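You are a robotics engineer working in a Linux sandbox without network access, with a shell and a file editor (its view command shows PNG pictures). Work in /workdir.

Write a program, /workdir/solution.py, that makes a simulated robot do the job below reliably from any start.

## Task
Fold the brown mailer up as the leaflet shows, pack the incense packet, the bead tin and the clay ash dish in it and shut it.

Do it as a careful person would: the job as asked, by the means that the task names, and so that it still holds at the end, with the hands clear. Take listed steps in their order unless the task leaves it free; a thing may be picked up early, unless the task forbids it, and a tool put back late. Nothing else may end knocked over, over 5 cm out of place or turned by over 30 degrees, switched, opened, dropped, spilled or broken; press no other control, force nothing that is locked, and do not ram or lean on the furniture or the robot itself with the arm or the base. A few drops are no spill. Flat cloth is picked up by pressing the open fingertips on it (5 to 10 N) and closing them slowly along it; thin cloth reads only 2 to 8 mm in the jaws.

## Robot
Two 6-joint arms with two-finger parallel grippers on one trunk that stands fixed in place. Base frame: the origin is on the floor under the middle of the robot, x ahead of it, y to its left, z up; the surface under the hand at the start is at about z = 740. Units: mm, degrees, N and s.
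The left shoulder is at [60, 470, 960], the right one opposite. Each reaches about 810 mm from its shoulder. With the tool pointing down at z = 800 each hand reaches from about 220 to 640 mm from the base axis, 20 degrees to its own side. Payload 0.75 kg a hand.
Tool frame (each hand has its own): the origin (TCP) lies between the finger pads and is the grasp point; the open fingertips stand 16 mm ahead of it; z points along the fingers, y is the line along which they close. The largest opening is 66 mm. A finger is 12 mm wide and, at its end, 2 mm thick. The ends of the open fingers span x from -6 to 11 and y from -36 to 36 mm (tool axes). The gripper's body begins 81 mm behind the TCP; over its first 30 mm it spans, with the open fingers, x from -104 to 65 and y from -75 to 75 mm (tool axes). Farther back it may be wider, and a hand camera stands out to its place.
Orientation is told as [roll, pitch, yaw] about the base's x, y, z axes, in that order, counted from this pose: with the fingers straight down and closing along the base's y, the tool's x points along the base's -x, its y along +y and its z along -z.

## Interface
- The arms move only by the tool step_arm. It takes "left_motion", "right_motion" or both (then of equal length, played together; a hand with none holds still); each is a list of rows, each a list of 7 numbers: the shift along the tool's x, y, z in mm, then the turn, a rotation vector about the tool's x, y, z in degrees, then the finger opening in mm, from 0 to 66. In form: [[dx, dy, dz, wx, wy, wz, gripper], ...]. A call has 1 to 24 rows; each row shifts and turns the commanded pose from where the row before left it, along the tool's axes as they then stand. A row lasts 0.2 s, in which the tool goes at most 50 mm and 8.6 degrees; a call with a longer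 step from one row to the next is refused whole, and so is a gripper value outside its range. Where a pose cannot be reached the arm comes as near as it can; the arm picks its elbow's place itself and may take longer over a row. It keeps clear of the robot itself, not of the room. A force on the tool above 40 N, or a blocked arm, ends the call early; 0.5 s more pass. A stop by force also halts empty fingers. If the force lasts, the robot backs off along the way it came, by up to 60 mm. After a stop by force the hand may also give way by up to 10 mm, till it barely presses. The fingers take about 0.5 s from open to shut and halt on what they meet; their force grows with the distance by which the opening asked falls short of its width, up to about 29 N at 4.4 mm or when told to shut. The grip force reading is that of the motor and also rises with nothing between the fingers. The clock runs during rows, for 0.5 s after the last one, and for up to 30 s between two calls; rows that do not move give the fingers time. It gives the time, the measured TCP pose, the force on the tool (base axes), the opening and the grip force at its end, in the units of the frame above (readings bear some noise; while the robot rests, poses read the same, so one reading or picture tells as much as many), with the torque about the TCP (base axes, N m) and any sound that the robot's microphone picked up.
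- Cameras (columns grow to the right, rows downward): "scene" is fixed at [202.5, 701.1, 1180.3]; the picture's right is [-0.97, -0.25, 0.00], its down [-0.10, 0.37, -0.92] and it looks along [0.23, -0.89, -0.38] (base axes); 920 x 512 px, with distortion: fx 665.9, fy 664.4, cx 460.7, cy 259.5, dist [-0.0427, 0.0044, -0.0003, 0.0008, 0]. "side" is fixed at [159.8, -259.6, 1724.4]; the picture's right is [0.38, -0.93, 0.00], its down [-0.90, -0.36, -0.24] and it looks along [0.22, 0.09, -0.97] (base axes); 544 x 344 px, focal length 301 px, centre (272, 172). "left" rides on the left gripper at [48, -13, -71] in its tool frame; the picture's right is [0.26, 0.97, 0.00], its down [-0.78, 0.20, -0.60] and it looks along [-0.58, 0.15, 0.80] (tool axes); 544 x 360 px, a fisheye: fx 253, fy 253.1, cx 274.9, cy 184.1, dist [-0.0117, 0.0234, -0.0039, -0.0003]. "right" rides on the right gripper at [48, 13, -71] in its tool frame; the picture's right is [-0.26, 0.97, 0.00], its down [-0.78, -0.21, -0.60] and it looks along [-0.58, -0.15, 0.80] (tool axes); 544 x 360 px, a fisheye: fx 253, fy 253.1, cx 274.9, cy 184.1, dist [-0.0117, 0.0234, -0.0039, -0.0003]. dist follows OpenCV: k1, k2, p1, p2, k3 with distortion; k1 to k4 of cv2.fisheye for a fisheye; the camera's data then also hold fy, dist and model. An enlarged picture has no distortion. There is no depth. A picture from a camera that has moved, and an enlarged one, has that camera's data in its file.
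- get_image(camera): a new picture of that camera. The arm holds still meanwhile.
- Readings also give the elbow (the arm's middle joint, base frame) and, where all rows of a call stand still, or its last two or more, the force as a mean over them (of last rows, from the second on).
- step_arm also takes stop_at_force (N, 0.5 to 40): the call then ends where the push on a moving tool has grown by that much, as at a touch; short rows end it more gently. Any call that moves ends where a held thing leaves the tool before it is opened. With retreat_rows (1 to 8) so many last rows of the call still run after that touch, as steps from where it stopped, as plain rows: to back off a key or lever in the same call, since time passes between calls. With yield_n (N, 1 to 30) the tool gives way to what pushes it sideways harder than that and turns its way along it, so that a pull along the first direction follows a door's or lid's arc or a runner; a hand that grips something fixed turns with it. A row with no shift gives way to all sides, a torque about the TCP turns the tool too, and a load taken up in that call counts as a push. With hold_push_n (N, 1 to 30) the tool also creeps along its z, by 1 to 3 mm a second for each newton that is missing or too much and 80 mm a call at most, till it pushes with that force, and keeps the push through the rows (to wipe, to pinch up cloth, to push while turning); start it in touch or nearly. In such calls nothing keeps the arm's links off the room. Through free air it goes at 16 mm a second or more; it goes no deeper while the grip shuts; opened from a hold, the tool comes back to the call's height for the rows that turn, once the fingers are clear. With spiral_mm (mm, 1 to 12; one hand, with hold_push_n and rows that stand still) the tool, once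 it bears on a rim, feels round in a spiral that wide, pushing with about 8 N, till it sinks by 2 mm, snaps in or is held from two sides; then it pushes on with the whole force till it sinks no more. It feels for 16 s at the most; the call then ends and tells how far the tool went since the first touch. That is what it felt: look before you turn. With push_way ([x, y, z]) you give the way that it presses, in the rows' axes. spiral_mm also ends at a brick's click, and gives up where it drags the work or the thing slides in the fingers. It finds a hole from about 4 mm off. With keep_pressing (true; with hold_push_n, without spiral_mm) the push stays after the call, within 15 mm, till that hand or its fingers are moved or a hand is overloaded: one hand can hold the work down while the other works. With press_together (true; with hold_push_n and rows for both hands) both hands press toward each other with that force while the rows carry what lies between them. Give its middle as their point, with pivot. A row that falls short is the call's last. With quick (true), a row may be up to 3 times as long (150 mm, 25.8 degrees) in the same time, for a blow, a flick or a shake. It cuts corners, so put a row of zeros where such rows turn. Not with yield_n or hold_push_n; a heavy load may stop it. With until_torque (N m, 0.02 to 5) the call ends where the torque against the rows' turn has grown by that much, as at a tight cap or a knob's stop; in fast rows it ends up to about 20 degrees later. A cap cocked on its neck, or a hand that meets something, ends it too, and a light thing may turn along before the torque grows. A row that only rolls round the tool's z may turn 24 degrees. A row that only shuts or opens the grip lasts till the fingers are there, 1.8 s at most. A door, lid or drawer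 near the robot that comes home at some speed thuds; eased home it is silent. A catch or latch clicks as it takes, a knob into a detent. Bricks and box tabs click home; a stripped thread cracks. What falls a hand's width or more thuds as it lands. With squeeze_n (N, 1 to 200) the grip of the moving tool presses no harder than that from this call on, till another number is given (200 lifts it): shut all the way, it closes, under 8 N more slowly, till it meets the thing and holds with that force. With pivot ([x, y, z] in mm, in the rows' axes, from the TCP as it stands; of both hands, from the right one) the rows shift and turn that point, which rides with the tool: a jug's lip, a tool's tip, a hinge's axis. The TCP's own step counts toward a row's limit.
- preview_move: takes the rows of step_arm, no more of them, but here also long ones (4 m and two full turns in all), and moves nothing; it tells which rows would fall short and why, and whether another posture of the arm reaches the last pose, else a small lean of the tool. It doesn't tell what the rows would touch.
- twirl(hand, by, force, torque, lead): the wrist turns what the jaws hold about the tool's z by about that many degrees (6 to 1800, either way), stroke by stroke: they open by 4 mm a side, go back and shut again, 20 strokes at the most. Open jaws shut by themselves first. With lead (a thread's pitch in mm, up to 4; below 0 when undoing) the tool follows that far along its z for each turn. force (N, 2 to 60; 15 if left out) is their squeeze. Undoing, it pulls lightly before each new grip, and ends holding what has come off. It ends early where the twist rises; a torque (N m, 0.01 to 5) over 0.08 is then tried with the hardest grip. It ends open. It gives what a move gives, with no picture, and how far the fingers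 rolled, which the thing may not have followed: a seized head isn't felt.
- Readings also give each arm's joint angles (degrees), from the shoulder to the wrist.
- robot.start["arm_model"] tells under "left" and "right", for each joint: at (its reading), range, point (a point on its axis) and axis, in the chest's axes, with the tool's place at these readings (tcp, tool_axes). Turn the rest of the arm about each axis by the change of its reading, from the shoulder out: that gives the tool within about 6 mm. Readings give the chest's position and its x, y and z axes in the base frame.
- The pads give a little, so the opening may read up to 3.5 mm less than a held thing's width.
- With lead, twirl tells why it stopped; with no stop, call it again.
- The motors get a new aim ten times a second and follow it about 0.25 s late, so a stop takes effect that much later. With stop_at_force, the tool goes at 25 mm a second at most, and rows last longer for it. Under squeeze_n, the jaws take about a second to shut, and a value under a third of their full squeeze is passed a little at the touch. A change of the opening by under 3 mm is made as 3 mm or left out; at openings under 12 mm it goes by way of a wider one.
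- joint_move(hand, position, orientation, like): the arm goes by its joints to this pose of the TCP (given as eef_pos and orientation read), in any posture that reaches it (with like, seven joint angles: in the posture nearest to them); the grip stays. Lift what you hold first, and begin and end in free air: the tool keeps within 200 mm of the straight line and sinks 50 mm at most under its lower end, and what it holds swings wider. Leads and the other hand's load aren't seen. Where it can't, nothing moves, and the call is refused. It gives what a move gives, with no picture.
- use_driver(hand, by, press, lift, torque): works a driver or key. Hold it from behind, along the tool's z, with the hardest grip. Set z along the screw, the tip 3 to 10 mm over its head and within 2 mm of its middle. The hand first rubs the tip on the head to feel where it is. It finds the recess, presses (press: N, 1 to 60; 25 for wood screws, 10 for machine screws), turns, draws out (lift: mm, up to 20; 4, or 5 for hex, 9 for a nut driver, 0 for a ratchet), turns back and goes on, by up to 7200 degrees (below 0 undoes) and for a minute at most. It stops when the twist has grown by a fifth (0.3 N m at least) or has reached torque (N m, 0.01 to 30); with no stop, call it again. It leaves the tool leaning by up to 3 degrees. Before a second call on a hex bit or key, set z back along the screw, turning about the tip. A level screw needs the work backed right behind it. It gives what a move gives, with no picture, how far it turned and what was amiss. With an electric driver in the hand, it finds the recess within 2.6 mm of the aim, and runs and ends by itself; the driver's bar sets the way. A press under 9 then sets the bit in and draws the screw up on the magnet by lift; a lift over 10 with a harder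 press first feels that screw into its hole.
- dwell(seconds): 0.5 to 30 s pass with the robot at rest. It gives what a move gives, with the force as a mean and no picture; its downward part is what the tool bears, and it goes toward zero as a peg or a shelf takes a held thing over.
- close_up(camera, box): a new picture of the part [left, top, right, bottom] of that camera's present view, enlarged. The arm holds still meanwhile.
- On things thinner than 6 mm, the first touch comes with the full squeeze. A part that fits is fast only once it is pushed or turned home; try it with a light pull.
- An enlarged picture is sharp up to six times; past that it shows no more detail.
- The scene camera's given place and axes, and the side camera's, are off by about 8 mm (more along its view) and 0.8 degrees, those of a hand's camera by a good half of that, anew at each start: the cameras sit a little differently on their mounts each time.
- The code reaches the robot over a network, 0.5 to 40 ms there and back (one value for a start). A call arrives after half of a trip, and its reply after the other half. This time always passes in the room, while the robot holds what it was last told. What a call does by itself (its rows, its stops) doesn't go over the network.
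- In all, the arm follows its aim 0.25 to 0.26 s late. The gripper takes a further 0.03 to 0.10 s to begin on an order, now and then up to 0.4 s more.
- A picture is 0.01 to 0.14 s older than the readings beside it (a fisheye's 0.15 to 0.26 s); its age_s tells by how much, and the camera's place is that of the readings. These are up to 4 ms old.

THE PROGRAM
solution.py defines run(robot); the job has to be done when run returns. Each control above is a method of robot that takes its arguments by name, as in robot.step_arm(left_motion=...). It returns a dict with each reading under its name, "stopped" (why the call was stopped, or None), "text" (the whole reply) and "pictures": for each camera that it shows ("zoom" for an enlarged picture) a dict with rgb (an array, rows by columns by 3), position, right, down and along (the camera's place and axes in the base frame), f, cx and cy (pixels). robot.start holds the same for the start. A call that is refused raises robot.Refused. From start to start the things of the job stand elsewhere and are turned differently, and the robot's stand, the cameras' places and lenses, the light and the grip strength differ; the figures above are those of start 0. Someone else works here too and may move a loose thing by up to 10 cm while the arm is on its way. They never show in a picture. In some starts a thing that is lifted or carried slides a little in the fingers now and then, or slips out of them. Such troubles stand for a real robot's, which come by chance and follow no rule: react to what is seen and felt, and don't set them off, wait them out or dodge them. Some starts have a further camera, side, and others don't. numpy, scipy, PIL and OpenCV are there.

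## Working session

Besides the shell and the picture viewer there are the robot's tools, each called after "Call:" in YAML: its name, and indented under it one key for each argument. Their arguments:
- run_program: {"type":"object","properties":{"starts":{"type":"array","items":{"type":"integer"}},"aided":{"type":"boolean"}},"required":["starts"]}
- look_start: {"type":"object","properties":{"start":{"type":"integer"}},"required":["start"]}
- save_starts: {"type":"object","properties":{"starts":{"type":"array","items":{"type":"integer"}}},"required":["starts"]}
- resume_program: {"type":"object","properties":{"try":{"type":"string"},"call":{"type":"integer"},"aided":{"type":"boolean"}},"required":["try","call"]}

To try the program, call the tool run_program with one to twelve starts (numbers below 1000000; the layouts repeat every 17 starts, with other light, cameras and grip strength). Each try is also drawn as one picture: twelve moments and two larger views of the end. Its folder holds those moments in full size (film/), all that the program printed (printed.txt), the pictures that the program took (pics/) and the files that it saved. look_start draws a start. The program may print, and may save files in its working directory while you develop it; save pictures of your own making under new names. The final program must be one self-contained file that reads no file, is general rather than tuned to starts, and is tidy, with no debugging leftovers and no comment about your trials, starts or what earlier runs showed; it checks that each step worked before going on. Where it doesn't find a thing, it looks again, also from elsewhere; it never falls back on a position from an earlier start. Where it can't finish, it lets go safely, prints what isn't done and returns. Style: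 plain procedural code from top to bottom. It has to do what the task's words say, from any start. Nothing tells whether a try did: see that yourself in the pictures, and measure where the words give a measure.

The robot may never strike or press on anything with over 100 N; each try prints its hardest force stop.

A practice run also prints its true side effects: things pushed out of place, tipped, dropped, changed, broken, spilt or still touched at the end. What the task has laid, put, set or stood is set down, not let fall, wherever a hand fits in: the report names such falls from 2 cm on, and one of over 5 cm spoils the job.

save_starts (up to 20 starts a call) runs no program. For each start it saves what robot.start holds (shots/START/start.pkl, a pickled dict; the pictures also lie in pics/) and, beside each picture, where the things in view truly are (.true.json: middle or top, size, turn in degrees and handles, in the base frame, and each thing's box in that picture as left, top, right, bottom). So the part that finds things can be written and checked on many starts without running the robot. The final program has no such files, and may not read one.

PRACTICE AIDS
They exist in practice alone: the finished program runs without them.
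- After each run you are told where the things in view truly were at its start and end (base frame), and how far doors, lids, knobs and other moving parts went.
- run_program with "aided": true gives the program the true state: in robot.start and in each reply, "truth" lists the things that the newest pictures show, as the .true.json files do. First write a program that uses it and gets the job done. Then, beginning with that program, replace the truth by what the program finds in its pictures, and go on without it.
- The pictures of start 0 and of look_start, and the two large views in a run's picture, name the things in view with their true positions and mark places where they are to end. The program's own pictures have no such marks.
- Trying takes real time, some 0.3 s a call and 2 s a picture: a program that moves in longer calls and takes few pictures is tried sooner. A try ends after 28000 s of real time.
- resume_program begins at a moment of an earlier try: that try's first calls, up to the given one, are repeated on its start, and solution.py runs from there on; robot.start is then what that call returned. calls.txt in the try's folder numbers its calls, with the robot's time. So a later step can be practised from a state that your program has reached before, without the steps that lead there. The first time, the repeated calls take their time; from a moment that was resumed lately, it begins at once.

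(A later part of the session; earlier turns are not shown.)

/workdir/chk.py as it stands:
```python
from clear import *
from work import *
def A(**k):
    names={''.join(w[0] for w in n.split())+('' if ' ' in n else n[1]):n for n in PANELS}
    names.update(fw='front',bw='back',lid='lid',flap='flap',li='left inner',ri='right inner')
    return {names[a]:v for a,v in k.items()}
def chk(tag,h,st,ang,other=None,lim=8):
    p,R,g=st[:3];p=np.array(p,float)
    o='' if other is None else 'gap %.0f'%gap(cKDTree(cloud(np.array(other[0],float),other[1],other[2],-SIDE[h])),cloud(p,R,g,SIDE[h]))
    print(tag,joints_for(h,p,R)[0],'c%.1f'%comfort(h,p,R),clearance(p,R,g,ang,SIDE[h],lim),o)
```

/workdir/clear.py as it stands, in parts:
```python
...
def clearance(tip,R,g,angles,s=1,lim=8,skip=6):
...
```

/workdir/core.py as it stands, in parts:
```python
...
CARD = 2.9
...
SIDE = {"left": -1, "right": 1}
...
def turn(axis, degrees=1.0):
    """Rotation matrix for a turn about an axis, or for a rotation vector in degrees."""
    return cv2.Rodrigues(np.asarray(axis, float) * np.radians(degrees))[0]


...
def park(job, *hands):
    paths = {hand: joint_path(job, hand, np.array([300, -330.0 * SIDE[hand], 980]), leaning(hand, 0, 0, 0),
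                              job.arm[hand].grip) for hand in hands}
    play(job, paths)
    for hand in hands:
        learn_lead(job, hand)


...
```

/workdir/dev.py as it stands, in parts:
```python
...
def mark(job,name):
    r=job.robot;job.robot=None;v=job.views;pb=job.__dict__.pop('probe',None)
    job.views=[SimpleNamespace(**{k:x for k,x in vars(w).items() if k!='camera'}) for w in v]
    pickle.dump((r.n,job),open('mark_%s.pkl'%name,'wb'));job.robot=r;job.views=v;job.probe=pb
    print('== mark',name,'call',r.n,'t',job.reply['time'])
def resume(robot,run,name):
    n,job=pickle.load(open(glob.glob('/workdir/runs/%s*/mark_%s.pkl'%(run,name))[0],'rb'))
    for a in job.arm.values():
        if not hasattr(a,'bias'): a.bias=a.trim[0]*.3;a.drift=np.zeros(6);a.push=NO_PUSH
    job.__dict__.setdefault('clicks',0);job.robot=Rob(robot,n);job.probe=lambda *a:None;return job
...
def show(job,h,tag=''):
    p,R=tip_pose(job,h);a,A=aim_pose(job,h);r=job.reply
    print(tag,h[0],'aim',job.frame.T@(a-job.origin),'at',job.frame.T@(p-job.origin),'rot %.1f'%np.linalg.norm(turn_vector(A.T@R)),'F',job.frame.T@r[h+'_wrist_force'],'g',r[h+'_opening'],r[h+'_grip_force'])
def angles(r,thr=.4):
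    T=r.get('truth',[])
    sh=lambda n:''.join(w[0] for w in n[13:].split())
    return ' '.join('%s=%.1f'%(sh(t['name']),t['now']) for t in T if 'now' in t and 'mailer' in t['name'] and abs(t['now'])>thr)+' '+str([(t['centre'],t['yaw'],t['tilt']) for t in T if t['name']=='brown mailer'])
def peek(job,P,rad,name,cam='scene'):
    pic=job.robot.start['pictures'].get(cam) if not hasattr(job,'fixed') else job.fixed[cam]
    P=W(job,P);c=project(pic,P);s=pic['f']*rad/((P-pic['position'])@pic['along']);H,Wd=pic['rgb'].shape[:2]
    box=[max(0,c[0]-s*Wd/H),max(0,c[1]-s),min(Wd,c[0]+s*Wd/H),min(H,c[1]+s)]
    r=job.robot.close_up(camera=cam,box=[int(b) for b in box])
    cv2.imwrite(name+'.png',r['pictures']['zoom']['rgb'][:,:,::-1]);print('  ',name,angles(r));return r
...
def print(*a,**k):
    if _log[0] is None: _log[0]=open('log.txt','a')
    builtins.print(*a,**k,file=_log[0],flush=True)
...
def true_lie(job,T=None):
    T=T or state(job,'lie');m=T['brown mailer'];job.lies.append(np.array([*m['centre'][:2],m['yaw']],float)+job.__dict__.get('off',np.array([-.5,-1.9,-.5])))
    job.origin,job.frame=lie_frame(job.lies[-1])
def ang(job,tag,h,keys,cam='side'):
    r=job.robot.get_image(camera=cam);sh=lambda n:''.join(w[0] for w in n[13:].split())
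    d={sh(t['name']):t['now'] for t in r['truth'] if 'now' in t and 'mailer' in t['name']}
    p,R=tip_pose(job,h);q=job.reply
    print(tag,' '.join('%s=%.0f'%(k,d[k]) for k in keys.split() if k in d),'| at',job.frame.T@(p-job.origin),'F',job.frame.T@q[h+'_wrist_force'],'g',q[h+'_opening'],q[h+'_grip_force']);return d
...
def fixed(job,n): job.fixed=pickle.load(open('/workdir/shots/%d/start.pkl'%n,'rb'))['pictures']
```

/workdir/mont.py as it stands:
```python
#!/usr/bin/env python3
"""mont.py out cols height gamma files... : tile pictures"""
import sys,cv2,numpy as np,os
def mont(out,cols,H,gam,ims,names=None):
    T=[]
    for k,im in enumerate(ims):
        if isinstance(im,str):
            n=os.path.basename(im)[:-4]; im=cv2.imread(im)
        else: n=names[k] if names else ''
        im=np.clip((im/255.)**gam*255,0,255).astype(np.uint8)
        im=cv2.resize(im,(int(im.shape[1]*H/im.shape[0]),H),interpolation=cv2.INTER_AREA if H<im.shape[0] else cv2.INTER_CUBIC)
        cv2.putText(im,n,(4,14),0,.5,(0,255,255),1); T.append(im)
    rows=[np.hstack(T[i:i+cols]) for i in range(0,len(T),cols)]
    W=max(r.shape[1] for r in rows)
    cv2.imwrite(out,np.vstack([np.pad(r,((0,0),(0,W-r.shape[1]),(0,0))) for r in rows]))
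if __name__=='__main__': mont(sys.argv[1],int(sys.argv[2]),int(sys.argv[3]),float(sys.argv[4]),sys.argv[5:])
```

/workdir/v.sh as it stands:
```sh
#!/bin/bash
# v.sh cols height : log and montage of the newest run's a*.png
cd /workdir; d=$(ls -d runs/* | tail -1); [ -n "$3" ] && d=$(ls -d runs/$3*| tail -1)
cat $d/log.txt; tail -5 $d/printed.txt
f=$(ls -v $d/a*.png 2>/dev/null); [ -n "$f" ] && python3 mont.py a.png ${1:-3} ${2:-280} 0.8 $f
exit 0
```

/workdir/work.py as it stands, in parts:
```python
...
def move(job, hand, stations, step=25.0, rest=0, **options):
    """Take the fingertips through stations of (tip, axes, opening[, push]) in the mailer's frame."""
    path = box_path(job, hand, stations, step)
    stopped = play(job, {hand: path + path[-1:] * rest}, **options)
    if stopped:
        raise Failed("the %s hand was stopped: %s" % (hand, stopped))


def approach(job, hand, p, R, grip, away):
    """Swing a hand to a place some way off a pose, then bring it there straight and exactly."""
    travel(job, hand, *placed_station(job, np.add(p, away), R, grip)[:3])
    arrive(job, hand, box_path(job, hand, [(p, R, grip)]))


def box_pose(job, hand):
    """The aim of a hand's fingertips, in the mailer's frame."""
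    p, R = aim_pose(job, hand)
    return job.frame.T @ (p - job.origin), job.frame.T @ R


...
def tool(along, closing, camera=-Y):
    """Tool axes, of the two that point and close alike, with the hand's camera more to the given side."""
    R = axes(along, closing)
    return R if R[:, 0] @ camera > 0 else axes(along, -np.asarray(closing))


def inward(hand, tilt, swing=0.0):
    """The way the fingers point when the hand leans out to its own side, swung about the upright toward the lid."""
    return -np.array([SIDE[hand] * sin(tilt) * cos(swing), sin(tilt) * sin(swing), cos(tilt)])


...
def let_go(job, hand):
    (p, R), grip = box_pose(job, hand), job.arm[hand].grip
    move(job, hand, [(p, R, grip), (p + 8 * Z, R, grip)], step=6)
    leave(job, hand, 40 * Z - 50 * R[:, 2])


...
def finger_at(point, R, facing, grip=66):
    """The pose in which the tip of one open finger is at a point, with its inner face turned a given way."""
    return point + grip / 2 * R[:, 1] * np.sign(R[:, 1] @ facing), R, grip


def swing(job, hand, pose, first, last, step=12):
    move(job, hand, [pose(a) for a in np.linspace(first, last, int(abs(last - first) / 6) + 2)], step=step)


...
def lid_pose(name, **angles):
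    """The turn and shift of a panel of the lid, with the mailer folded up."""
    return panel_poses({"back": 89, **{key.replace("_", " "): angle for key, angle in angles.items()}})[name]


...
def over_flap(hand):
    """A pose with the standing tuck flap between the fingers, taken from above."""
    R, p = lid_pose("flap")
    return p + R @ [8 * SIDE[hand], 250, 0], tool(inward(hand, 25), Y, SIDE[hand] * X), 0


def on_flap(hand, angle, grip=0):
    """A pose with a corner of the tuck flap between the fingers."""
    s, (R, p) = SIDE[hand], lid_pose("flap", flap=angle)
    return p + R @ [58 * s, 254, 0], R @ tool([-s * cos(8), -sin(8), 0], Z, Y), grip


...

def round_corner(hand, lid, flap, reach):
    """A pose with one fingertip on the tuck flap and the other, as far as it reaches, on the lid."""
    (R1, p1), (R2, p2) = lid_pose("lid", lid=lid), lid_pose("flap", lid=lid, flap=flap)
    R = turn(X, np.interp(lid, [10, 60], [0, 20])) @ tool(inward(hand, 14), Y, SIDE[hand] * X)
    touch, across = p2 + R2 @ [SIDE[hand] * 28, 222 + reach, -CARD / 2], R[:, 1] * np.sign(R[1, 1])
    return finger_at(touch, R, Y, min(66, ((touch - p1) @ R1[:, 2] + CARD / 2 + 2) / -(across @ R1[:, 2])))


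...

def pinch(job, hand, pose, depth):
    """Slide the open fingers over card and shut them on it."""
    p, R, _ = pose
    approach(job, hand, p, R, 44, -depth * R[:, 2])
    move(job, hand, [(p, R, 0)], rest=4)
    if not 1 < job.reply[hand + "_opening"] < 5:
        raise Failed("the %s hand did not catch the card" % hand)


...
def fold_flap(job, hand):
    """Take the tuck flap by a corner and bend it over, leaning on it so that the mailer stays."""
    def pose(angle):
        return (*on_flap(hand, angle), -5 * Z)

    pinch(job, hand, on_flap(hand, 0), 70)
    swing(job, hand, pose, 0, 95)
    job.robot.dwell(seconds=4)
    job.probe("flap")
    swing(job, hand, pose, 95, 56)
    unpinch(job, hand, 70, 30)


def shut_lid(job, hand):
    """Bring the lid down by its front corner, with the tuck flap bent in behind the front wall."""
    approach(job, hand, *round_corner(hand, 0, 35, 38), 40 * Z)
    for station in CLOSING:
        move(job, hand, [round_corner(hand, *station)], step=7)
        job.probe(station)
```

```bash
cd /workdir && ./v.sh 2 330
```

```text
== mark held call 336 t 572.5
30 l=1 tf=-0 llw=27 rlw=0 bw=90 | at [-120.9   39.3  120.1] F [-0.3  5.4  0. ] g 0.0 23.1
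      6 [([375.0, 24.0, 742.0], -90.0, 0)] aim [-117.4   37.4  121.8]
60 l=1 tf=-1 llw=59 rlw=0 bw=90 | at [-100.1   43.4  120.9] F [-0.6  4.6 -2.3] g 43.4 0.1
      6 [([375.0, 24.0, 742.0], -90.0, 0)] aim [-98.7  43.7 122. ]
90 l=1 tf=-1 llw=92 rlw=0 bw=90 | at [-82.5  40.1 122.5] F [-0.7  2.7 -2.6] g 52.4 0.0
      4 [([375.0, 24.0, 742.0], -90.0, 0)] aim [-83.4  42.1 122.1]
120 l=1 tf=-1 llw=122 rlw=0 bw=90 | at [-61.5  36.9 122.5] F [-2.1 -2.4  1.5] g 38.8 0.8
      4 [([375.0, 24.0, 742.0], -90.0, 0)] aim [-63.3  40.2 122. ]
156 l=-0 tf=-0 llw=159 rlw=0 bw=90 | at [-45.6  46.  122.1] F [-3.  -3.3  2.4] g 17.4 0.3
      4 [([374.0, 23.0, 742.0], -90.0, 0)] aim [-46.   48.2 121.7]
squeezed l=-0 tf=-0 llw=156 rlw=0 bw=90 | at [-45.6  46.  122.1] F [-3.  -3.3  2.4] g 17.4 0.3
      4 [([374.0, 22.0, 742.0], -90.0, 0)] aim [-46.   48.2 121.7]
left l=-0 tf=-0 llw=92 rlw=0 bw=90 | at [-143.    42.5  141.4] F [ 1.4  3.1 -2.2] g 52.4 0.0
      1 [([374.0, 22.0, 742.0], -90.0, 0)] aim [-143.5   42.1  142.1]
   a1 llw=92.2 lwt=81.1 lbe=89.5 low=89.6 liw=98.1 lfe=89.5 rwt=82.6 bw=90.1 [([374.0, 22.0, 742.0], -90.0, 0)]
  S lie llw=92.2 lwt=81.1 lbe=89.5 low=89.6 liw=98.1 lfe=89.5 bw=90.1 fw=89.5 [([374.0, 22.0, 741.0], -90.0, 0)]
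30 l=-4 tf=2 llw=92 rlw=33 bw=90 | at [122.7  43.5 120.2] F [ 0.1  6.4 -2.6] g 0.0 23.2
      1 [([373.0, 11.0, 742.0], -90.0, 0)] aim [117.4  37.4 121.8]
60 l=-3 tf=2 llw=92 rlw=80 bw=90 | at [ 99.2  42.  119.6] F [ 0.7  3.8 -2.7] g 43.4 0.1
      1 [([373.0, 11.0, 742.0], -90.0, 0)] aim [ 98.7  43.7 122. ]
90 l=-2 tf=2 llw=92 rlw=109 bw=90 | at [ 80.2  38.1 120.6] F [-0.3  2.7 -2.3] g 52.7 0.2
      5 [([373.0, 11.0, 743.0], -90.0, 1)] aim [ 83.5  42.1 122.1]
120 l=-2 tf=2 llw=92 rlw=132 bw=90 | at [ 64.1  40.8 121.9] F [ 2.5 -2.   1. ] g 39.4 0.7
      5 [([373.0, 11.0, 743.0], -90.0, 1)] aim [ 63.3  40.2 122. ]
156 l=-3 tf=2 llw=92 rlw=162 bw=90 | at [ 48.7  50.8 121.7] F [ 3.5 -2.6  1.5] g 18.6 1.3
      5 [([373.0, 11.0, 742.0], -91.0, 1)] aim [ 46.   48.2 121.7]
squeezed l=-3 tf=2 llw=92 rlw=162 bw=90 | at [ 48.7  50.8 121.7] F [ 3.5 -2.6  1.5] g 18.6 1.3
      5 [([373.0, 11.0, 742.0], -91.0, 1)] aim [ 46.   48.2 121.7]
left l=-2 tf=2 llw=92 rlw=96 bw=90 | at [143.2  42.6 141.5] F [-1.1  2.4 -2.5] g 51.1 0.1
      2 [([373.0, 11.0, 743.0], -91.0, 1)] aim [143.5  42.1 142.1]
   a2 tf=2.2 rlw=96.4 l=-2.0 rwt=82.6 llw=91.9 rbe=89.5 row=89.6 riw=96.7 rfe=89.5 lwt=81.1 bw=90.2 [([373.0, 11.0, 743.0], -91.0, 1)]
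  S lie llw=91.9 lwt=81.1 rlw=96.4 rwt=82.6 lfe=89.5 low=89.6 liw=98.1 [([373.0, 11.0, 741.0], -91.0, 0)]
== mark wings call 391 t 658.1
flap l=18 tf=73 llw=92 rlw=96 bw=91 | at [-54.9  20.7 161.8] F [-2.  -1.8  2.7] g 1.9 29.2
      .4 [([407.0, 7.0, 742.0], -92.0, 0)] aim [-58.   25.  167.2]
  S lie llw=91.9 lwt=81.1 rlw=96.3 lfe=89.5 rwt=82.6 low=89.6 liw=98.1 [([403.0, 11.0, 741.0], -90.0, 0)]
   a3 llw=91.9 lwt=81.1 rlw=96.3 lfe=89.5 rwt=82.6 low=89.6 liw=98.1 [([403.0, 11.0, 741.0], -90.0, 0)]
== mark flap call 407 t 688.8
(0, 50, 38) l=8 tf=39 llw=92 rlw=96 bw=91 | at [-28.1  44.3 195.4] F [ 2.1  2.9 -0.8] g 31.9 0.1
      5 [([403.0, 11.0, 741.0], -90.0, 0)] aim [-28.   45.  195.4]
(0, 60, 38) l=8 tf=39 llw=92 rlw=96 bw=91 | at [-27.9  42.4 190.1] F [4.8 4.4 0. ] g 36.0 0.1
      5 [([403.0, 11.0, 741.0], -90.0, 0)] aim [-28.   42.9 190.2]
(10, 76, 38) l=16 tf=50 llw=92 rlw=96 bw=91 | at [-28.5  23.1 178. ] F [3.8 4.  3.1] g 40.9 0.0
      5 [([403.0, 11.0, 741.0], -90.0, 0)] aim [-28.   21.2 172.9]
(22, 95, 38) l=29 tf=68 llw=92 rlw=96 bw=91 | at [-23.6   2.3 157.9] F [2.1 1.6 4.6] g 44.0 0.6
      .5 [([405.0, 7.0, 741.0], -90.0, 0)] aim [-28.    4.2 148.9]
(35, 110, 36) l=50 tf=56 llw=92 rlw=96 bw=91 | at [-24.6  -7.5 131.1] F [3.1 2.9 1.9] g 41.2 0.0
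      .2 [([422.0, 3.0, 741.0], -96.0, 0)] aim [-28.   -5.6 126.8]
(50, 118, 33) l=62 tf=53 llw=92 rlw=96 bw=91 | at [-25.  -16.  110.5] F [3.8 2.  1.2] g 41.2 0.2
      .2 [([425.0, 2.0, 741.0], -96.0, 0)] aim [-28.  -13.9 107. ]
(58, 118, 31) l=67 tf=51 llw=92 rlw=96 bw=91 | at [-25.5 -18.9 101.9] F [2.3 0.8 1.1] g 41.2 0.0
      .2 [([426.0, 2.0, 741.0], -97.0, 0)] aim [-28.  -18.3  97.4]
(67, 114, 30) l=74 tf=50 llw=92 rlw=96 bw=91 | at [-25.6 -20.9  89.2] F [0.6 0.6 2.7] g 45.0 0.2
      .2 [([426.0, 2.0, 741.0], -97.0, 0)] aim [-28.  -21.   84.9]
   a4 tf=49.9 l=73.7 fw=89.6 llw=91.8 lwt=81.1 lfe=89.5 liw=98.1 low=89.6 lbe=89.5 rlw=96.3 bw=91.2 [([426.0, 2.0, 741.0], -97.0, 0)]
== mark tucked call 428 t 705.1
```

View /workdir/a.png

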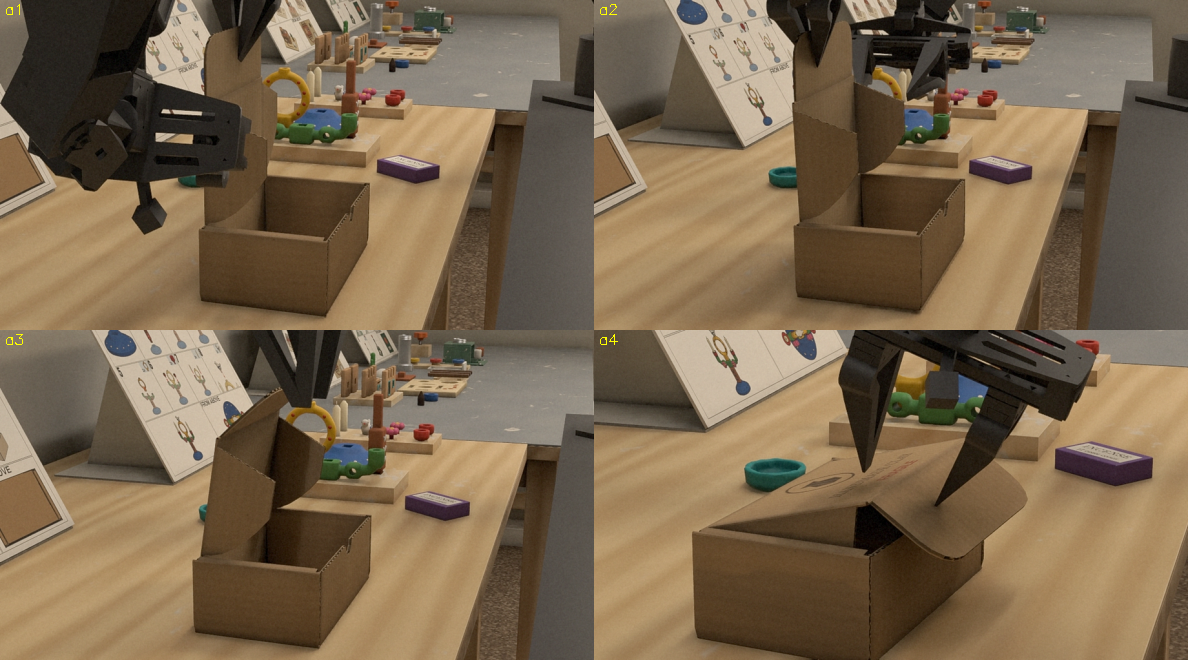

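```bash
cd /workdir && python3 - <<'E'
s=open('work.py').read()
a=s.index('def round_corner(');b=s.index('def pinch(')
s=s[:a]+'''def round_corner(lid, flap, reach, push=0):
    """The left hand's pose with one fingertip on the tuck flap and the other, as far as it reaches, on the lid."""
    (R1, p1), (R2, p2) = lid_pose("lid", lid=lid), lid_pose("flap", lid=lid, flap=flap)
    R = turn(X, np.interp(lid, [10, 60], [0, 20])) @ tool(inward("left", 22), Y, X)
    touch, across = p2 + R2 @ [30, 222 + reach, -CARD / 2], R[:, 1] * np.sign(R[1, 1])
    grip = min(66, ((touch - p1) @ R1[:, 2] + CARD / 2 + 2) / -(across @ R1[:, 2]))
    return *finger_at(touch, R, Y, grip), push * R2[:, 2]


CLOSING = [(0, 50, 38, 0), (0, 60, 38, 0.7), (10, 76, 38, 1.8), (22, 95, 38, 3), (35, 110, 36, 3.3), (50, 118, 33, 3.3),
           (58, 118, 31, 3.3), (67, 114, 30, 3.3)]


def on_side_top(hand):
    return np.array([93.5 * SIDE[hand], -15, 67]), tool(inward(hand, 24), Y, -SIDE[hand] * X), 0


def hold_side_top(job, hand):
    """Press the mailer on the table by the top of a side wall, clear of the lid's way."""
    p, R, grip = on_side_top(hand)
    approach(job, hand, p + 6 * Z, R, grip, -60 * R[:, 2])
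    move(job, hand, [(p, R, grip), (p, R, grip, -24 * Z)], step=6)


'''+s[b:]
s=s.replace('''        return (*on_flap(hand, angle), -5 * Z)
''','''        return (*on_flap(hand, angle), angle / 75 * Y)
''').replace('''    """Take the tuck flap by a corner and bend it over, leaning on it so that the mailer stays."""''','''    """Take the tuck flap by a corner and bend it over."""''')
s=s.replace("swing(job, hand, pose, 0, 95)","swing(job, hand, pose, 0, 100)").replace("swing(job, hand, pose, 95, 56)","swing(job, hand, pose, 100, 56)")
a=s.index('def shut_lid(')
s=s[:a]+'''def tuck_flap(job):
    """Bring the lid down by its front corner, with the tuck flap bent in behind the front wall."""
    approach(job, "left", *round_corner(0, 35, 38)[:3], 40 * Z)
    for station in CLOSING:
        move(job, "left", [round_corner(*station)], step=7)
        job.probe(station)


def on_lid(lid, along, push=0):
    """The left hand's pose with its rear fingertip on the lid and the other in front of the mailer."""
    R1, p1 = lid_pose("lid", lid=lid)
    R = turn(X, np.interp(lid, [65, 90], [20, 8])) @ tool(inward("left", 22), Y, X)
    return *finger_at(p1 + R1 @ [30, along, -CARD / 2 - 2], R, -Y), push * R1[:, 2]
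'''
open('work.py','w').write(s)
E
cat > t1.py <<'E'
from chk import *
S=dict(fw=89,bw=89,lfe=90,lbe=90,rfe=90,rbe=90,lo=90,ro=90,lt=82,rt=82,li=98,ri=98)
chk('top','right',on_side_top('right'),A(**S,lw=92,rw=92),over_flap('left'))
for l,f,r,_ in CLOSING:
    st=round_corner(l,f,r);print(st[0].round(),round(st[2]),clearance(*on_side_top('right'),A(**S,lw=92,rw=92,lid=l,flap=f)))
    chk('corner %d %d'%(l,f),'left',st,A(**S,lw=92,rw=92,lid=l,flap=f),on_side_top('right'))
for l,a in ((67,184),(78,190),(90,195)):
    chk('lid %d'%l,'left',on_lid(l,a),A(**S,lw=92,rw=92,lid=l,flap=100),on_side_top('right'))
E
python3 t1.py
cat > solution.py <<'E'
import sys; sys.path.insert(0,'/workdir')
from dev import *
def run(robot):
    job=resume(robot,'066_start4','wings');fixed(job,4)
    job.h='left'
    def pr(t):
        ang(job,t,job.h,'l tf llw rlw bw','scene');print('     ',angles(job.robot.last)[-36:],'aim',box_pose(job,job.h)[0])
    job.probe=pr
    hold_side_top(job,'right');show(job,'right');true_lie(job)
    fold_flap(job,'left');peek(job,(0,0,90),150,'a1');mark(job,'flap')
    tuck_flap(job);peek(job,(0,0,60),100,'a2');mark(job,'tucked')
    for st in ((67,184,1),(75,188,2),(83,192,3),(90,195,4),(90,195,10)):
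        move(job,'left',[on_lid(*st)],step=7,rest=1);pr(st)
    peek(job,(0,0,60),100,'a3');mark(job,'shut')
    job.robot.dwell(seconds=10)
    let_go(job,'right');let_go(job,'left');pr('free');park(job,'left','right');job.robot.dwell(seconds=20);pr('later');peek(job,(0,0,60),100,'a4')
E
```

```text
top [ 48  28 101  28  35 117] c1.9 [] gap inf
[ 30.  45. 195.] 32 ['cam/flap 6(d110)']
corner 0 50 [ 48  35  62  16  67 134] c1.3 ['f+/flap -11(d8)'] gap 71
[ 30.  43. 190.] 36 ['cam/flap 2(d105)']
corner 0 60 [ 48  35  64  16  66 134] c1.4 ['f+/flap -11(d8)'] gap 66
[ 30.  21. 173.] 40 ['cam/flap -7(d86)']
corner 10 76 [ 50  32  71  16  60 134] c2.0 ['f+/flap 4(d8)', 'f-/flap 8(d8)'] gap 46
[ 30.   4. 149.] 43 ['f+/right wing 8(d16)', 'cam/lid 5(d86)', 'cam/flap 7(d86)']
corner 22 95 [ 53  30  81  12  50 136] c2.0 ['f+/flap 4(d8)', 'f-/lid 3(d8)', 'f-/flap 7(d10)'] gap 37
[ 30.  -6. 127.] 41 ['f+/right wing 7(d8)', 'f-/right wing 7(d8)']
corner 35 110 [ 56  29  87   7  40 140] c1.7 ['f+/flap 3(d8)', 'f-/lid 4(d8)'] gap 38
[ 30. -14. 107.] 40 ['f+/right wing 7(d8)', 'f-/right wing 7(d8)']
corner 50 118 [ 59  28  93  -3  31 148] c1.2 ['f+/flap 2(d8)', 'f-/lid 4(d8)'] gap 39
[ 30. -18.  97.] 40 ['f+/right wing 6(d8)', 'f-/right wing 7(d8)']
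corner 58 118 [ 61  29  96 -10  27 155] c0.7 ['f+/flap 2(d8)', 'f-/lid 4(d8)'] gap 30
[ 30. -21.  85.] 45 ['f+/lid 8(d18)', 'f+/right wing 6(d8)', 'f-/right wing 6(d8)']
corner 67 114 [ 61  30  97 -14  25 158] c0.5 ['f+/flap -26(d8)', 'f-/lid 5(d8)'] gap 24
lid 67 [ 63  29  99 -13  25 160] c0.5 ['f-/lid 5(d8)'] gap 24
lid 78 [ 62  29  98  -2  27 151] c1.0 ['f-/lid 6(d8)'] gap 21
lid 90 [ 61  31  97   8  29 143] c1.5 ['f-/lid 6(d8)'] gap 16
```

Call:
resume_program:
  try: "066_start4"
  call: 391
  aided: true

```text
start 4: the program ran to its end; ended at 759 s after 63 calls; force stops 0; side effects: none; picture: runs/067_start4/film.png
truly, at the start (base frame, mm): brown mailer middle [373.0, -67.0, 741.0], turned -77.0 degrees; incense packet middle [321.0, -357.0, 749.0], turned 145.0 degrees; brown mailer inside top [377.0, -66.0, 743.0], turned -77.0 degrees; bead tin middle [567.0, 291.0, 749.0], turned 32.0 degrees; clay ash dish middle [567.0, -237.0, 748.0], turned -143.0 degrees; brown mailer left outer wall middle [345.0, 55.0, 741.0], turned to -0.0 degrees (shut 90.0, open 0.0); brown mailer left wall top middle [337.0, 89.0, 741.0], turned to 0.0 degrees (shut 90.0, open 0.0); brown mailer left inner wall middle [329.0, 122.0, 741.0], turned to 0.0 degrees (shut 90.0, open 0.0); brown mailer left back ear middle [429.0, 63.0, 741.0], turned to 0.0 degrees (shut 90.0, open 0.0); brown mailer left front ear middle [265.0, 25.0, 741.0], turned to -0.0 degrees (shut 90.0, open 0.0); brown mailer right front ear middle [317.0, -197.0, 741.0], turned to -0.0 degrees (shut 90.0, open 0.0); brown mailer right wall top middle [410.0, -222.0, 741.0], turned to 0.0 degrees (shut 90.0, open 0.0); brown mailer right outer wall middle [402.0, -188.0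, 741.0], turned to -0.0 degrees (shut 90.0, open 0.0); brown mailer right inner wall middle [418.0, -256.0, 741.0], turned to 0.0 degrees (shut 90.0, open 0.0); brown mailer back wall middle [457.0, -47.0, 741.0], turned to -0.0 degrees (shut 90.0, open 0.0); brown mailer front wall middle [290.0, -86.0, 741.0], turned to 0.0 degrees (shut 90.0, open 0.0)
truly, at the end (base frame, mm): brown mailer middle [333.0, 36.0, 741.0], turned -100.0 degrees; incense packet middle [321.0, -357.0, 749.0], turned 145.0 degrees; brown mailer inside top [337.0, 36.0, 743.0], turned -100.0 degrees; bead tin middle [567.0, 291.0, 749.0], turned 32.0 degrees; clay ash dish middle [567.0, -237.0, 748.0], turned -143.0 degrees; clay trunk middle [420.0, -463.0, 810.0], turned -90.0 degrees; brown mailer left lid wing middle [361.0, 114.0, 848.0], turned to 91.8 degrees (shut 90.0, open 0.0); clay bough middle [475.0, -405.0, 784.0], turned 0.0 degrees; brown mailer left wall top middle [348.0, 125.0, 805.0], turned to 81.2 degrees (shut 90.0, open 0.0); brown mailer left front ear middle [318.0, 130.0, 772.0], turned to 89.5 degrees (shut 90.0, open 0.0); brown mailer left outer wall middle [349.0, 129.0, 773.0], turned to 89.6 degrees (shut 90.0, open 0.0); brown mailer left inner wall middle [347.0, 122.0, 775.0], turned to 98.1 degrees (shut 90.0, open 0.0); brown mailer tuck flap middle [326.0, 38.0, 908.0], turned to 65.3 degrees (shut 90.0, open 0.0); clay wreath middle [517.0, -463.0, 809.0], turned 0.0 degrees; pegged painting block middle [475.0, -435.0, 756.0], turned -90.0 degrees; brown mailer right lid wing middle [334.0, -45.0, 848.0], turned to 95.8 degrees (shut 90.0, open 0.0)
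truly, parts that move: brown mailer left outer wall turns from 90 (shut) to 0 (open) degrees: -0 at the start, -0 to 89.6 on the way, 89.6 at the end; brown mailer left wall top turns from 90 (shut) to 0 (open) degrees: 0 at the start, 0 to 81.2 on the way, 81.2 at the end; brown mailer left inner wall turns from 90 (shut) to 0 (open) degrees: 0 at the start, 0 to 98.2 on the way, 98.1 at the end; brown mailer left back ear turns from 90 (shut) to 0 (open) degrees: 0 at the start, 0 to 89.5 on the way, 89.5 at the end; brown mailer left front ear turns from 90 (shut) to 0 (open) degrees: -0 at the start, -0 to 89.5 on the way, 89.5 at the end; brown mailer right front ear turns from 90 (shut) to 0 (open) degrees: -0 at the start, -0 to -0 on the way, -0 at the end; brown mailer right wall top turns from 90 (shut) to 0 (open) degrees: 0 at the start, 0 to 82.9 on the way, 82.9 at the end; brown mailer right outer wall turns from 90 (shut) to 0 (open) degrees: -0 at the start, -0 to 89.6 on the way, 89.6 at the end
```

```bash
cd /workdir && ./v.sh 2 330
```

```text
 r aim [ 93.5 -15.   67. ] at [ 95.3 -16.5  65.4] rot 0.6 F [-0.6 -0.  27.3] g 0.0 21.8
  S lie rwt=82.6 row=89.6 riw=96.7 rlw=96.4 rbe=89.5 fw=89.5 bw=90.2 lwt=81.1 llw=91.9 [([373.0, 11.0, 743.0], -91.0, 1)]
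flap l=3 tf=95 llw=92 rlw=96 | at [-58.2  26.8 168.1] F [-5.5 -5.4  4.7] g 1.9 28.8
      .1 [([376.0, 9.0, 743.0], -92.0, 1)] aim [-58.   25.3 164.4]
   a1 rwt=82.6 row=89.6 riw=96.7 rlw=96.4 rbe=89.5 llw=92.2 fw=89.6 l=1.4 bw=89.6 lwt=81.1 tf=53.1 [([376.0, 9.0, 742.0], -92.0, 0)]
== mark flap call 411 t 693.9
(0, 50, 38, 0) l=2 tf=49 llw=92 rlw=96 bw=90 | at [ 29.7  45.9 197. ] F [3.5 5.  0.7] g 31.9 0.0
      .1 [([376.0, 9.0, 744.0], -93.0, 1)] aim [ 30.   45.  195.4]
(0, 60, 38, 0.7) l=3 tf=57 llw=92 rlw=96 bw=90 | at [ 30.3  42.3 192.1] F [4.3 4.1 1.4] g 36.0 0.1
      .1 [([376.0, 9.0, 744.0], -93.0, 1)] aim [ 30.   42.9 190.2]
(10, 76, 38, 1.8) l=10 tf=77 llw=92 rlw=96 bw=91 | at [ 29.1  22.9 174.6] F [3.2 4.  1.6] g 40.9 0.0
      .2 [([376.0, 9.0, 743.0], -93.0, 1)] aim [ 30.   21.2 172.9]
(22, 95, 38, 3) l=19 tf=99 llw=92 rlw=96 bw=91 | at [ 27.2  10.3 152.4] F [1.9 2.1 3.4] g 44.0 0.1
      .2 [([376.0, 9.0, 743.0], -92.0, 1)] aim [ 30.    4.2 148.9]
(35, 110, 36, 3.3) l=23 tf=117 llw=92 rlw=96 bw=91 | at [ 27.7   4.3 134.6] F [2.  1.6 2.1] g 41.2 0.5
      .2 [([376.0, 9.0, 742.0], -92.0, 0)] aim [ 30.   -5.6 126.8]
(50, 118, 33, 3.3) l=32 tf=128 llw=92 rlw=96 bw=91 | at [ 27.4   0.2 118.8] F [1.  1.3 4.6] g 38.8 2.3
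      .2 [([376.0, 9.0, 742.0], -92.0, 0)] aim [ 30.  -13.9 107. ]
(58, 118, 31, 3.3) l=39 tf=129 llw=92 rlw=96 bw=91 | at [ 27.5  -4.6 110. ] F [0.7 0.6 3.7] g 39.1 1.9
      .2 [([376.0, 9.0, 742.0], -92.0, 0)] aim [ 30.  -18.3  97.4]
(67, 114, 30, 3.3) l=46 tf=127 llw=92 rlw=96 bw=91 | at [29.3 -6.9 97.3] F [-2.1 -0.6  6.6] g 45.9 3.1
      .2 [([376.0, 9.0, 741.0], -92.0, 0)] aim [ 30.  -21.   84.9]
   a2 tf=127.1 rwt=82.8 rlw=95.8 l=46.0 row=89.6 riw=96.5 rbe=89.5 fw=89.6 bw=91.2 llw=91.9 lwt=81.2 [([376.0, 9.0, 741.0], -92.0, 0)]
== mark tucked call 433 t 711.8
(67, 184, 1) l=40 tf=103 llw=92 rlw=96 bw=91 | at [ 25.6 -14.9  94.5] F [4.7 9.2 1. ] g 66.0 0.8
      2 [([369.0, 11.0, 742.0], -89.0, 0)] aim [ 30.  -35.9  84.1]
(75, 188, 2) l=38 tf=102 llw=92 rlw=96 bw=91 | at [ 25.3 -13.8  96.9] F [-3.7  5.1 10.6] g 66.0 1.0
      2 [([369.0, 11.0, 741.0], -89.0, 0)] aim [ 30.  -44.   78.7]
(83, 192, 3) l=35 tf=102 llw=92 rlw=96 bw=91 | at [ 25.6 -12.1  99.8] F [-9.3  3.3 18. ] g 66.0 0.7
      2 [([369.0, 11.0, 741.0], -89.0, 0)] aim [ 30.  -51.   71.8]
(90, 195, 4) l=33 tf=103 llw=92 rlw=96 bw=91 | at [ 25.7 -10.6 101.7] F [-12.4   1.9  23. ] g 66.0 1.2
      2 [([369.0, 11.0, 741.0], -89.0, 0)] aim [ 30.  -55.5  64.7]
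(90, 195, 10) l=33 tf=103 llw=92 rlw=96 bw=91 | at [ 25.8 -10.5 101.7] F [-10.1   2.   26.8] g 66.0 1.0
      2 [([369.0, 11.0, 741.0], -89.0, 0)] aim [ 30.  -55.5  64.7]
   a3 rwt=82.8 tf=102.9 rlw=95.8 l=32.8 row=89.6 riw=96.5 rbe=89.5 fw=89.6 llw=91.9 bw=91.2 lwt=81.2 [([369.0, 11.0, 741.0], -89.0, 0)]
== mark shut call 444 t 718.1
free l=19 tf=66 llw=92 rlw=96 bw=91 | at [ 11.1 -58.1 158.8] F [ 0.6  0.2 -2.6] g 65.7 0.0
      2 [([320.0, 17.0, 741.0], -89.0, 0)] aim [ 11.3 -62.  158.6]
later tf=65 llw=92 rlw=96 | at [-319.4  -79.9  240.9] F [1.3 2.  0.9] g 65.7 0.2
       [([333.0, 36.0, 741.0], -100.0, 0)] aim [-319.4  -79.9  240.9]
   a4 llw=91.8 lwt=81.2 lfe=89.5 low=89.6 liw=98.1 tf=65.3 lbe=89.5 [([333.0, 36.0, 741.0], -100.0, 0)]
```

View /workdir/a.png

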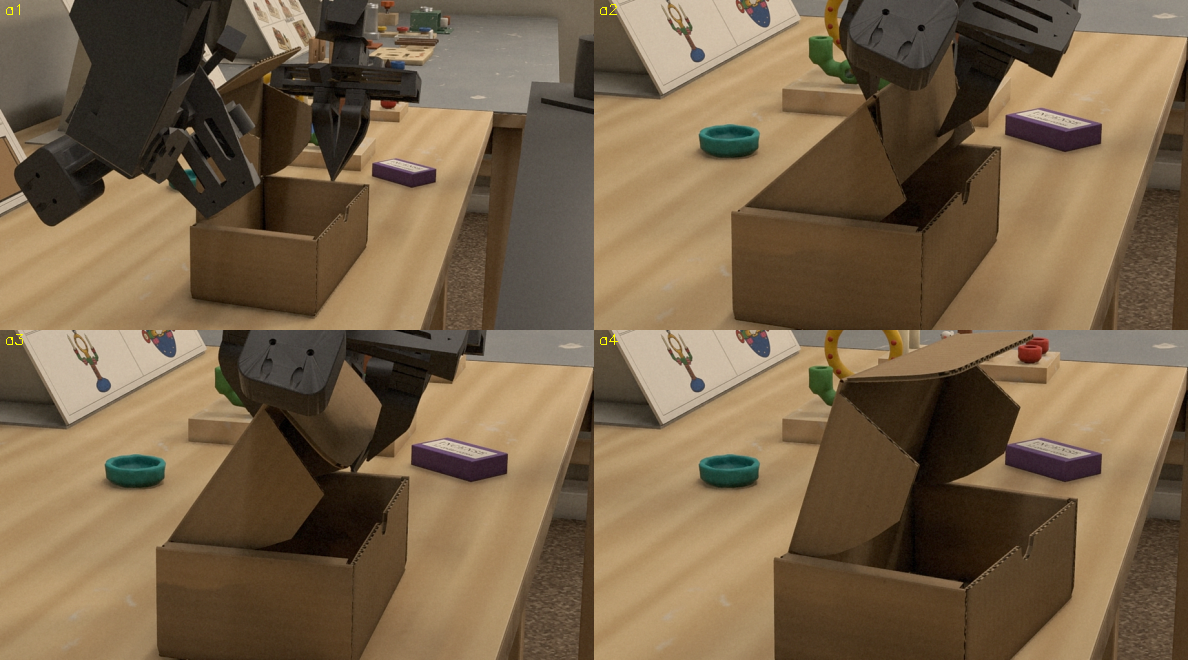

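```bash
cd /workdir && python3 - <<'E'
s=open('work.py').read()
s=s.replace("return np.array([93.5 * SIDE[hand], -15, 67]), tool(inward(hand, 24), Y, -SIDE[hand] * X), 0","return np.array([88.5 * SIDE[hand], -10, 68]), tool(inward(hand, 54, 15), Z, Y), 0")
s=s.replace("approach(job, hand, p + 6 * Z, R, grip, -60 * R[:, 2])\n    move(job, hand, [(p, R, grip), (p, R, grip, -24 * Z)]","approach(job, hand, p + 6 * Z, R, grip, 20 * Z - 40 * R[:, 2])\n    move(job, hand, [(p, R, grip), (p, R, grip, -24 * Z)]")
s=s.replace("[30, 222 + reach","[18, 222 + reach").replace("R1 @ [30, along","R1 @ [18, along")
s=s.replace('inward("left", 22), Y, X)','inward("left", 16), Y, X)')
s=s.replace('''(22, 95, 38, 3), (35, 110, 36, 3.3), (50, 118, 33, 3.3),
           (58, 118, 31, 3.3), (67, 114, 30, 3.3)]''','''(22, 95, 38, 2.5), (35, 110, 36, 2.5), (50, 118, 33, 2),
           (58, 118, 31, 2), (67, 114, 30, 2)]''')
open('work.py','w').write(s)
E
cat >> t1.py <<'E'
for cam in (Y,-Y):
  for t,sw in ((50,0),(54,15),(54,30),(60,15)):
    chk('%d %d'%(t,sw),'right',(np.array([88.5,-10,68]),tool(inward('right',t,sw),Z,cam),0),A(**S,lw=92,rw=92,lid=20,flap=90),round_corner(67,114,30))
E
python3 t1.py
```

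```text
top [ 36  36 106  79  50 140] c1.7 ['f+/right outer 4(d8)', 'f+/right top 3(d8)', 'f-/right top 6(d8)'] gap inf
[ 18.  45. 195.] 32 ['f+/right outer 4(d8)', 'f+/right top 3(d8)', 'f-/right top 6(d8)']
corner 0 50 [ 49  36  58  11  74 137] c1.0 ['f+/flap -10(d8)'] gap inf
[ 18.  43. 190.] 36 ['f+/right outer 4(d8)', 'f+/right top 3(d8)', 'f-/right top 6(d8)']
corner 0 60 [ 49  36  60  11  72 137] c1.1 ['f+/flap -10(d8)'] gap inf
[ 18.  21. 173.] 40 ['f+/right outer 4(d8)', 'f+/right top 3(d8)', 'f-/right top 6(d8)']
corner 10 76 [ 51  34  68  11  67 138] c1.7 ['f+/flap 5(d8)'] gap inf
[ 18.   4. 149.] 43 ['f+/right outer 4(d8)', 'f+/right top 3(d8)', 'f-/right top 6(d8)']
corner 22 95 [ 54  31  78   7  56 140] c1.7 ['f+/flap 5(d8)', 'f-/lid 3(d8)', 'f-/flap 7(d13)'] gap inf
[ 18.  -6. 127.] 41 ['f+/right outer 4(d8)', 'f+/right top 3(d8)', 'f-/right top 6(d8)', 'f-/right wing 7(d8)']
corner 35 110 [ 57  29  85   1  47 145] c1.4 ['f+/flap 4(d8)', 'f-/lid 4(d8)'] gap 76
[ 18. -14. 107.] 40 ['f+/right outer 4(d8)', 'f+/right top 3(d8)', 'f-/right top 6(d8)', 'f-/right wing 7(d8)']
corner 50 118 [ 60  29  91  -8  39 153] c0.9 ['f+/flap 3(d8)', 'f-/lid 5(d8)'] gap 68
[ 18. -18.  97.] 40 ['f+/right outer 4(d8)', 'f+/right top 3(d8)', 'f-/right top 6(d8)', 'f-/right wing 6(d8)']
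corner 58 118 [ 62  29  94 -15  35 159] c0.5 ['f+/flap 2(d8)', 'f-/lid 5(d8)'] gap 67
[ 18. -21.  85.] 45 ['f+/right outer 4(d8)', 'f+/right top 3(d8)', 'f-/right top 6(d8)', 'f-/right wing 6(d8)']
corner 67 114 [ 62  30  95 -18  33 162] c0.4 ['f+/flap 2(d8)', 'f-/lid 6(d8)'] gap 65
lid 67 [ 64  29  96 -17  33 163] c0.3 ['f-/lid 6(d8)'] gap 68
lid 78 [ 63  30  96  -8  34 157] c0.7 ['f-/lid 7(d8)'] gap 67
lid 90 [ 61  31  94   1  36 149] c1.1 ['f-/lid 7(d8)'] gap 66
50 0 [ 41  30 114  93  36 140] c1.6 ['f+/right outer 5(d8)', 'f+/right top 5(d8)', 'f-/right top 7(d8)'] gap 56
54 15 [ 36  36 106  79  50 140] c1.7 ['f+/right outer 4(d8)', 'f+/right top 3(d8)', 'f-/right top 6(d8)'] gap 65
54 30 [ 35  41  94  65  63 143] c1.5 ['f+/right outer 4(d8)', 'f+/right top 2(d8)', 'f+/right inner 6(d8)', 'f-/right top 6(d8)', 'f-/right inner 7(d8)', 'f-/right wing 6(d13)'] gap 64
60 15 [ 34  38 106  86  55 132] c2.2 ['f+/right outer 3(d8)', 'f+/right top 2(d8)', 'f+/right inner 8(d8)', 'f-/right outer 7(d8)', 'f-/right top 6(d8)'] gap 69
50 0 [ 40  31 113  91  36 -39] c2.2 ['f+/right top 7(d8)', 'f-/right outer 5(d8)', 'f-/right top 5(d8)'] gap 64
54 15 [ 36  36 104  79  50 -40] c3.0 ['f+/right top 6(d8)', 'f-/right outer 4(d8)', 'f-/right top 3(d8)'] gap 67
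54 30 [ 35  42  92  65  63 -36] c2.4 ['f+/right top 6(d8)', 'f+/right inner 7(d8)', 'f+/right wing 6(d13)', 'f-/right outer 4(d8)', 'f-/right top 2(d8)', 'f-/right inner 6(d8)'] gap 66
60 15 [ 34  39 105  85  55 -47] c2.8 ['f+/right outer 7(d8)', 'f+/right top 6(d8)', 'f-/right outer 3(d8)', 'f-/right top 2(d8)', 'f-/right inner 8(d8)'] gap 68
```

```bash
cd /workdir && sed -i 's/tool(inward(hand, 54, 15), Z, Y), 0/tool(inward(hand, 54, 10), Z), 0/' work.py && cat > solution.py <<'E'
import sys; sys.path.insert(0,'/workdir')
from dev import *
def run(robot):
    job=resume(robot,'066_start4','wings');fixed(job,4)
    job.h='left'
    def pr(t):
        ang(job,t,job.h,'l tf llw rlw bw','scene');print('     ',angles(job.robot.last)[-36:],'aim',box_pose(job,job.h)[0])
    job.probe=pr
    hold_side_top(job,'right');show(job,'right');true_lie(job)
    fold_flap(job,'left');mark(job,'flap')
    tuck_flap(job);peek(job,(0,0,90),150,'a1');peek(job,(0,0,60),100,'a2');mark(job,'tucked')
    for st in ((67,184,1),(75,188,2),(83,192,3),(90,195,4),(90,195,10)):
        move(job,'left',[on_lid(*st)],step=7,rest=1);pr(st)
    peek(job,(0,0,60),100,'a3');mark(job,'shut')
    job.robot.dwell(seconds=10)
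    let_go(job,'right');let_go(job,'left');pr('free');park(job,'left','right');job.robot.dwell(seconds=20);pr('later');peek(job,(0,0,60),100,'a4')
E
```

```text
(no output)
```

Call:
resume_program:
  try: "066_start4"
  call: 391
  aided: true

```text
start 4: the program ran to its end; ended at 758 s after 62 calls; force stops 0; side effects: mailer right roll is still touched; picture: runs/068_start4/film.png
truly, at the start (base frame, mm): brown mailer middle [373.0, -67.0, 741.0], turned -77.0 degrees; incense packet middle [321.0, -357.0, 749.0], turned 145.0 degrees; brown mailer inside top [377.0, -66.0, 743.0], turned -77.0 degrees; bead tin middle [567.0, 291.0, 749.0], turned 32.0 degrees; clay ash dish middle [567.0, -237.0, 748.0], turned -143.0 degrees; brown mailer left outer wall middle [345.0, 55.0, 741.0], turned to -0.0 degrees (shut 90.0, open 0.0); brown mailer left wall top middle [337.0, 89.0, 741.0], turned to 0.0 degrees (shut 90.0, open 0.0); brown mailer left inner wall middle [329.0, 122.0, 741.0], turned to 0.0 degrees (shut 90.0, open 0.0); brown mailer left back ear middle [429.0, 63.0, 741.0], turned to 0.0 degrees (shut 90.0, open 0.0); brown mailer left front ear middle [265.0, 25.0, 741.0], turned to -0.0 degrees (shut 90.0, open 0.0); brown mailer right front ear middle [317.0, -197.0, 741.0], turned to -0.0 degrees (shut 90.0, open 0.0); brown mailer right wall top middle [410.0, -222.0, 741.0], turned to 0.0 degrees (shut 90.0, open 0.0); brown mailer right outer wall middle [402.0, -188.0, 741.0], turned to -0.0 degrees (shut 90.0, open 0.0); brown mailer right inner wall middle [418.0, -256.0, 741.0], turned to 0.0 degrees (shut 90.0, open 0.0); brown mailer back wall middle [457.0, -47.0, 741.0], turned to -0.0 degrees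 (shut 90.0, open 0.0); brown mailer front wall middle [290.0, -86.0, 741.0], turned to 0.0 degrees (shut 90.0, open 0.0)
truly, at the end (base frame, mm): brown mailer middle [322.0, -376.0, 879.0], turned -123.0 degrees; incense packet middle [321.0, -357.0, 749.0], turned 145.0 degrees; bead tin middle [567.0, 291.0, 749.0], turned 32.0 degrees; clay ash dish middle [567.0, -237.0, 748.0], turned -143.0 degrees; brown mailer right wall top middle [311.0, -334.0, 981.0], turned to 78.1 degrees (shut 90.0, open 0.0); brown mailer right lid wing middle [311.0, -317.0, 974.0], turned to 95.7 degrees (shut 90.0, open 0.0); brown mailer right outer wall middle [310.0, -366.0, 976.0], turned to 89.7 degrees (shut 90.0, open 0.0); brown mailer right inner wall middle [311.0, -363.0, 970.0], turned to 101.1 degrees (shut 90.0, open 0.0); brown mailer right back ear middle [339.0, -369.0, 977.0], turned to 89.5 degrees (shut 90.0, open 0.0); brown mailer lid middle [338.0, -283.0, 903.0], turned to 49.8 degrees (shut 90.0, open 0.0); brown mailer front wall middle [270.0, -343.0, 879.0], turned to 90.6 degrees (shut 90.0, open 0.0); brown mailer tuck flap middle [272.0, -254.0, 900.0], turned to 53.9 degrees (shut 90.0, open 0.0); brown mailer back wall middle [376.0, -349.0, 894.0], turned to 90.7 degrees (shut 90.0, open 0.0); brown mailer left lid wing middle [334.0, -282.0, 818.0], turned to 90.9 degrees (shut 90.0, open 0.0); brown mailer left inner wall middle [336.0, -325.0, 803.0], turned to 98.1 degrees (shut 90.0, open 0.0); brown mailer left wall top middle [337.0, -294.0, 807.0], turned to 81.2 degrees (shut 90.0, open 0.0)
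truly, parts that move: brown mailer left outer wall turns from 90 (shut) to 0 (open) degrees: -0 at the start, -0 to 89.6 on the way, 89.6 at the end; brown mailer left wall top turns from 90 (shut) to 0 (open) degrees: 0 at the start, 0 to 81.2 on the way, 81.2 at the end; brown mailer left inner wall turns from 90 (shut) to 0 (open) degrees: 0 at the start, 0 to 98.1 on the way, 98.1 at the end; brown mailer left back ear turns from 90 (shut) to 0 (open) degrees: 0 at the start, 0 to 89.5 on the way, 89.5 at the end; brown mailer left front ear turns from 90 (shut) to 0 (open) degrees: -0 at the start, -0 to -0 on the way, -0 at the end; brown mailer right front ear turns from 90 (shut) to 0 (open) degrees: -0 at the start, -0 to -0 on the way, -0 at the end; brown mailer right wall top turns from 90 (shut) to 0 (open) degrees: 0 at the start, 0 to 95 on the way, 78.1 at the end; brown mailer right outer wall turns from 90 (shut) to 0 (open) degrees: -0 at the start, -0 to 89.7 on the way, 89.7 at the end
```

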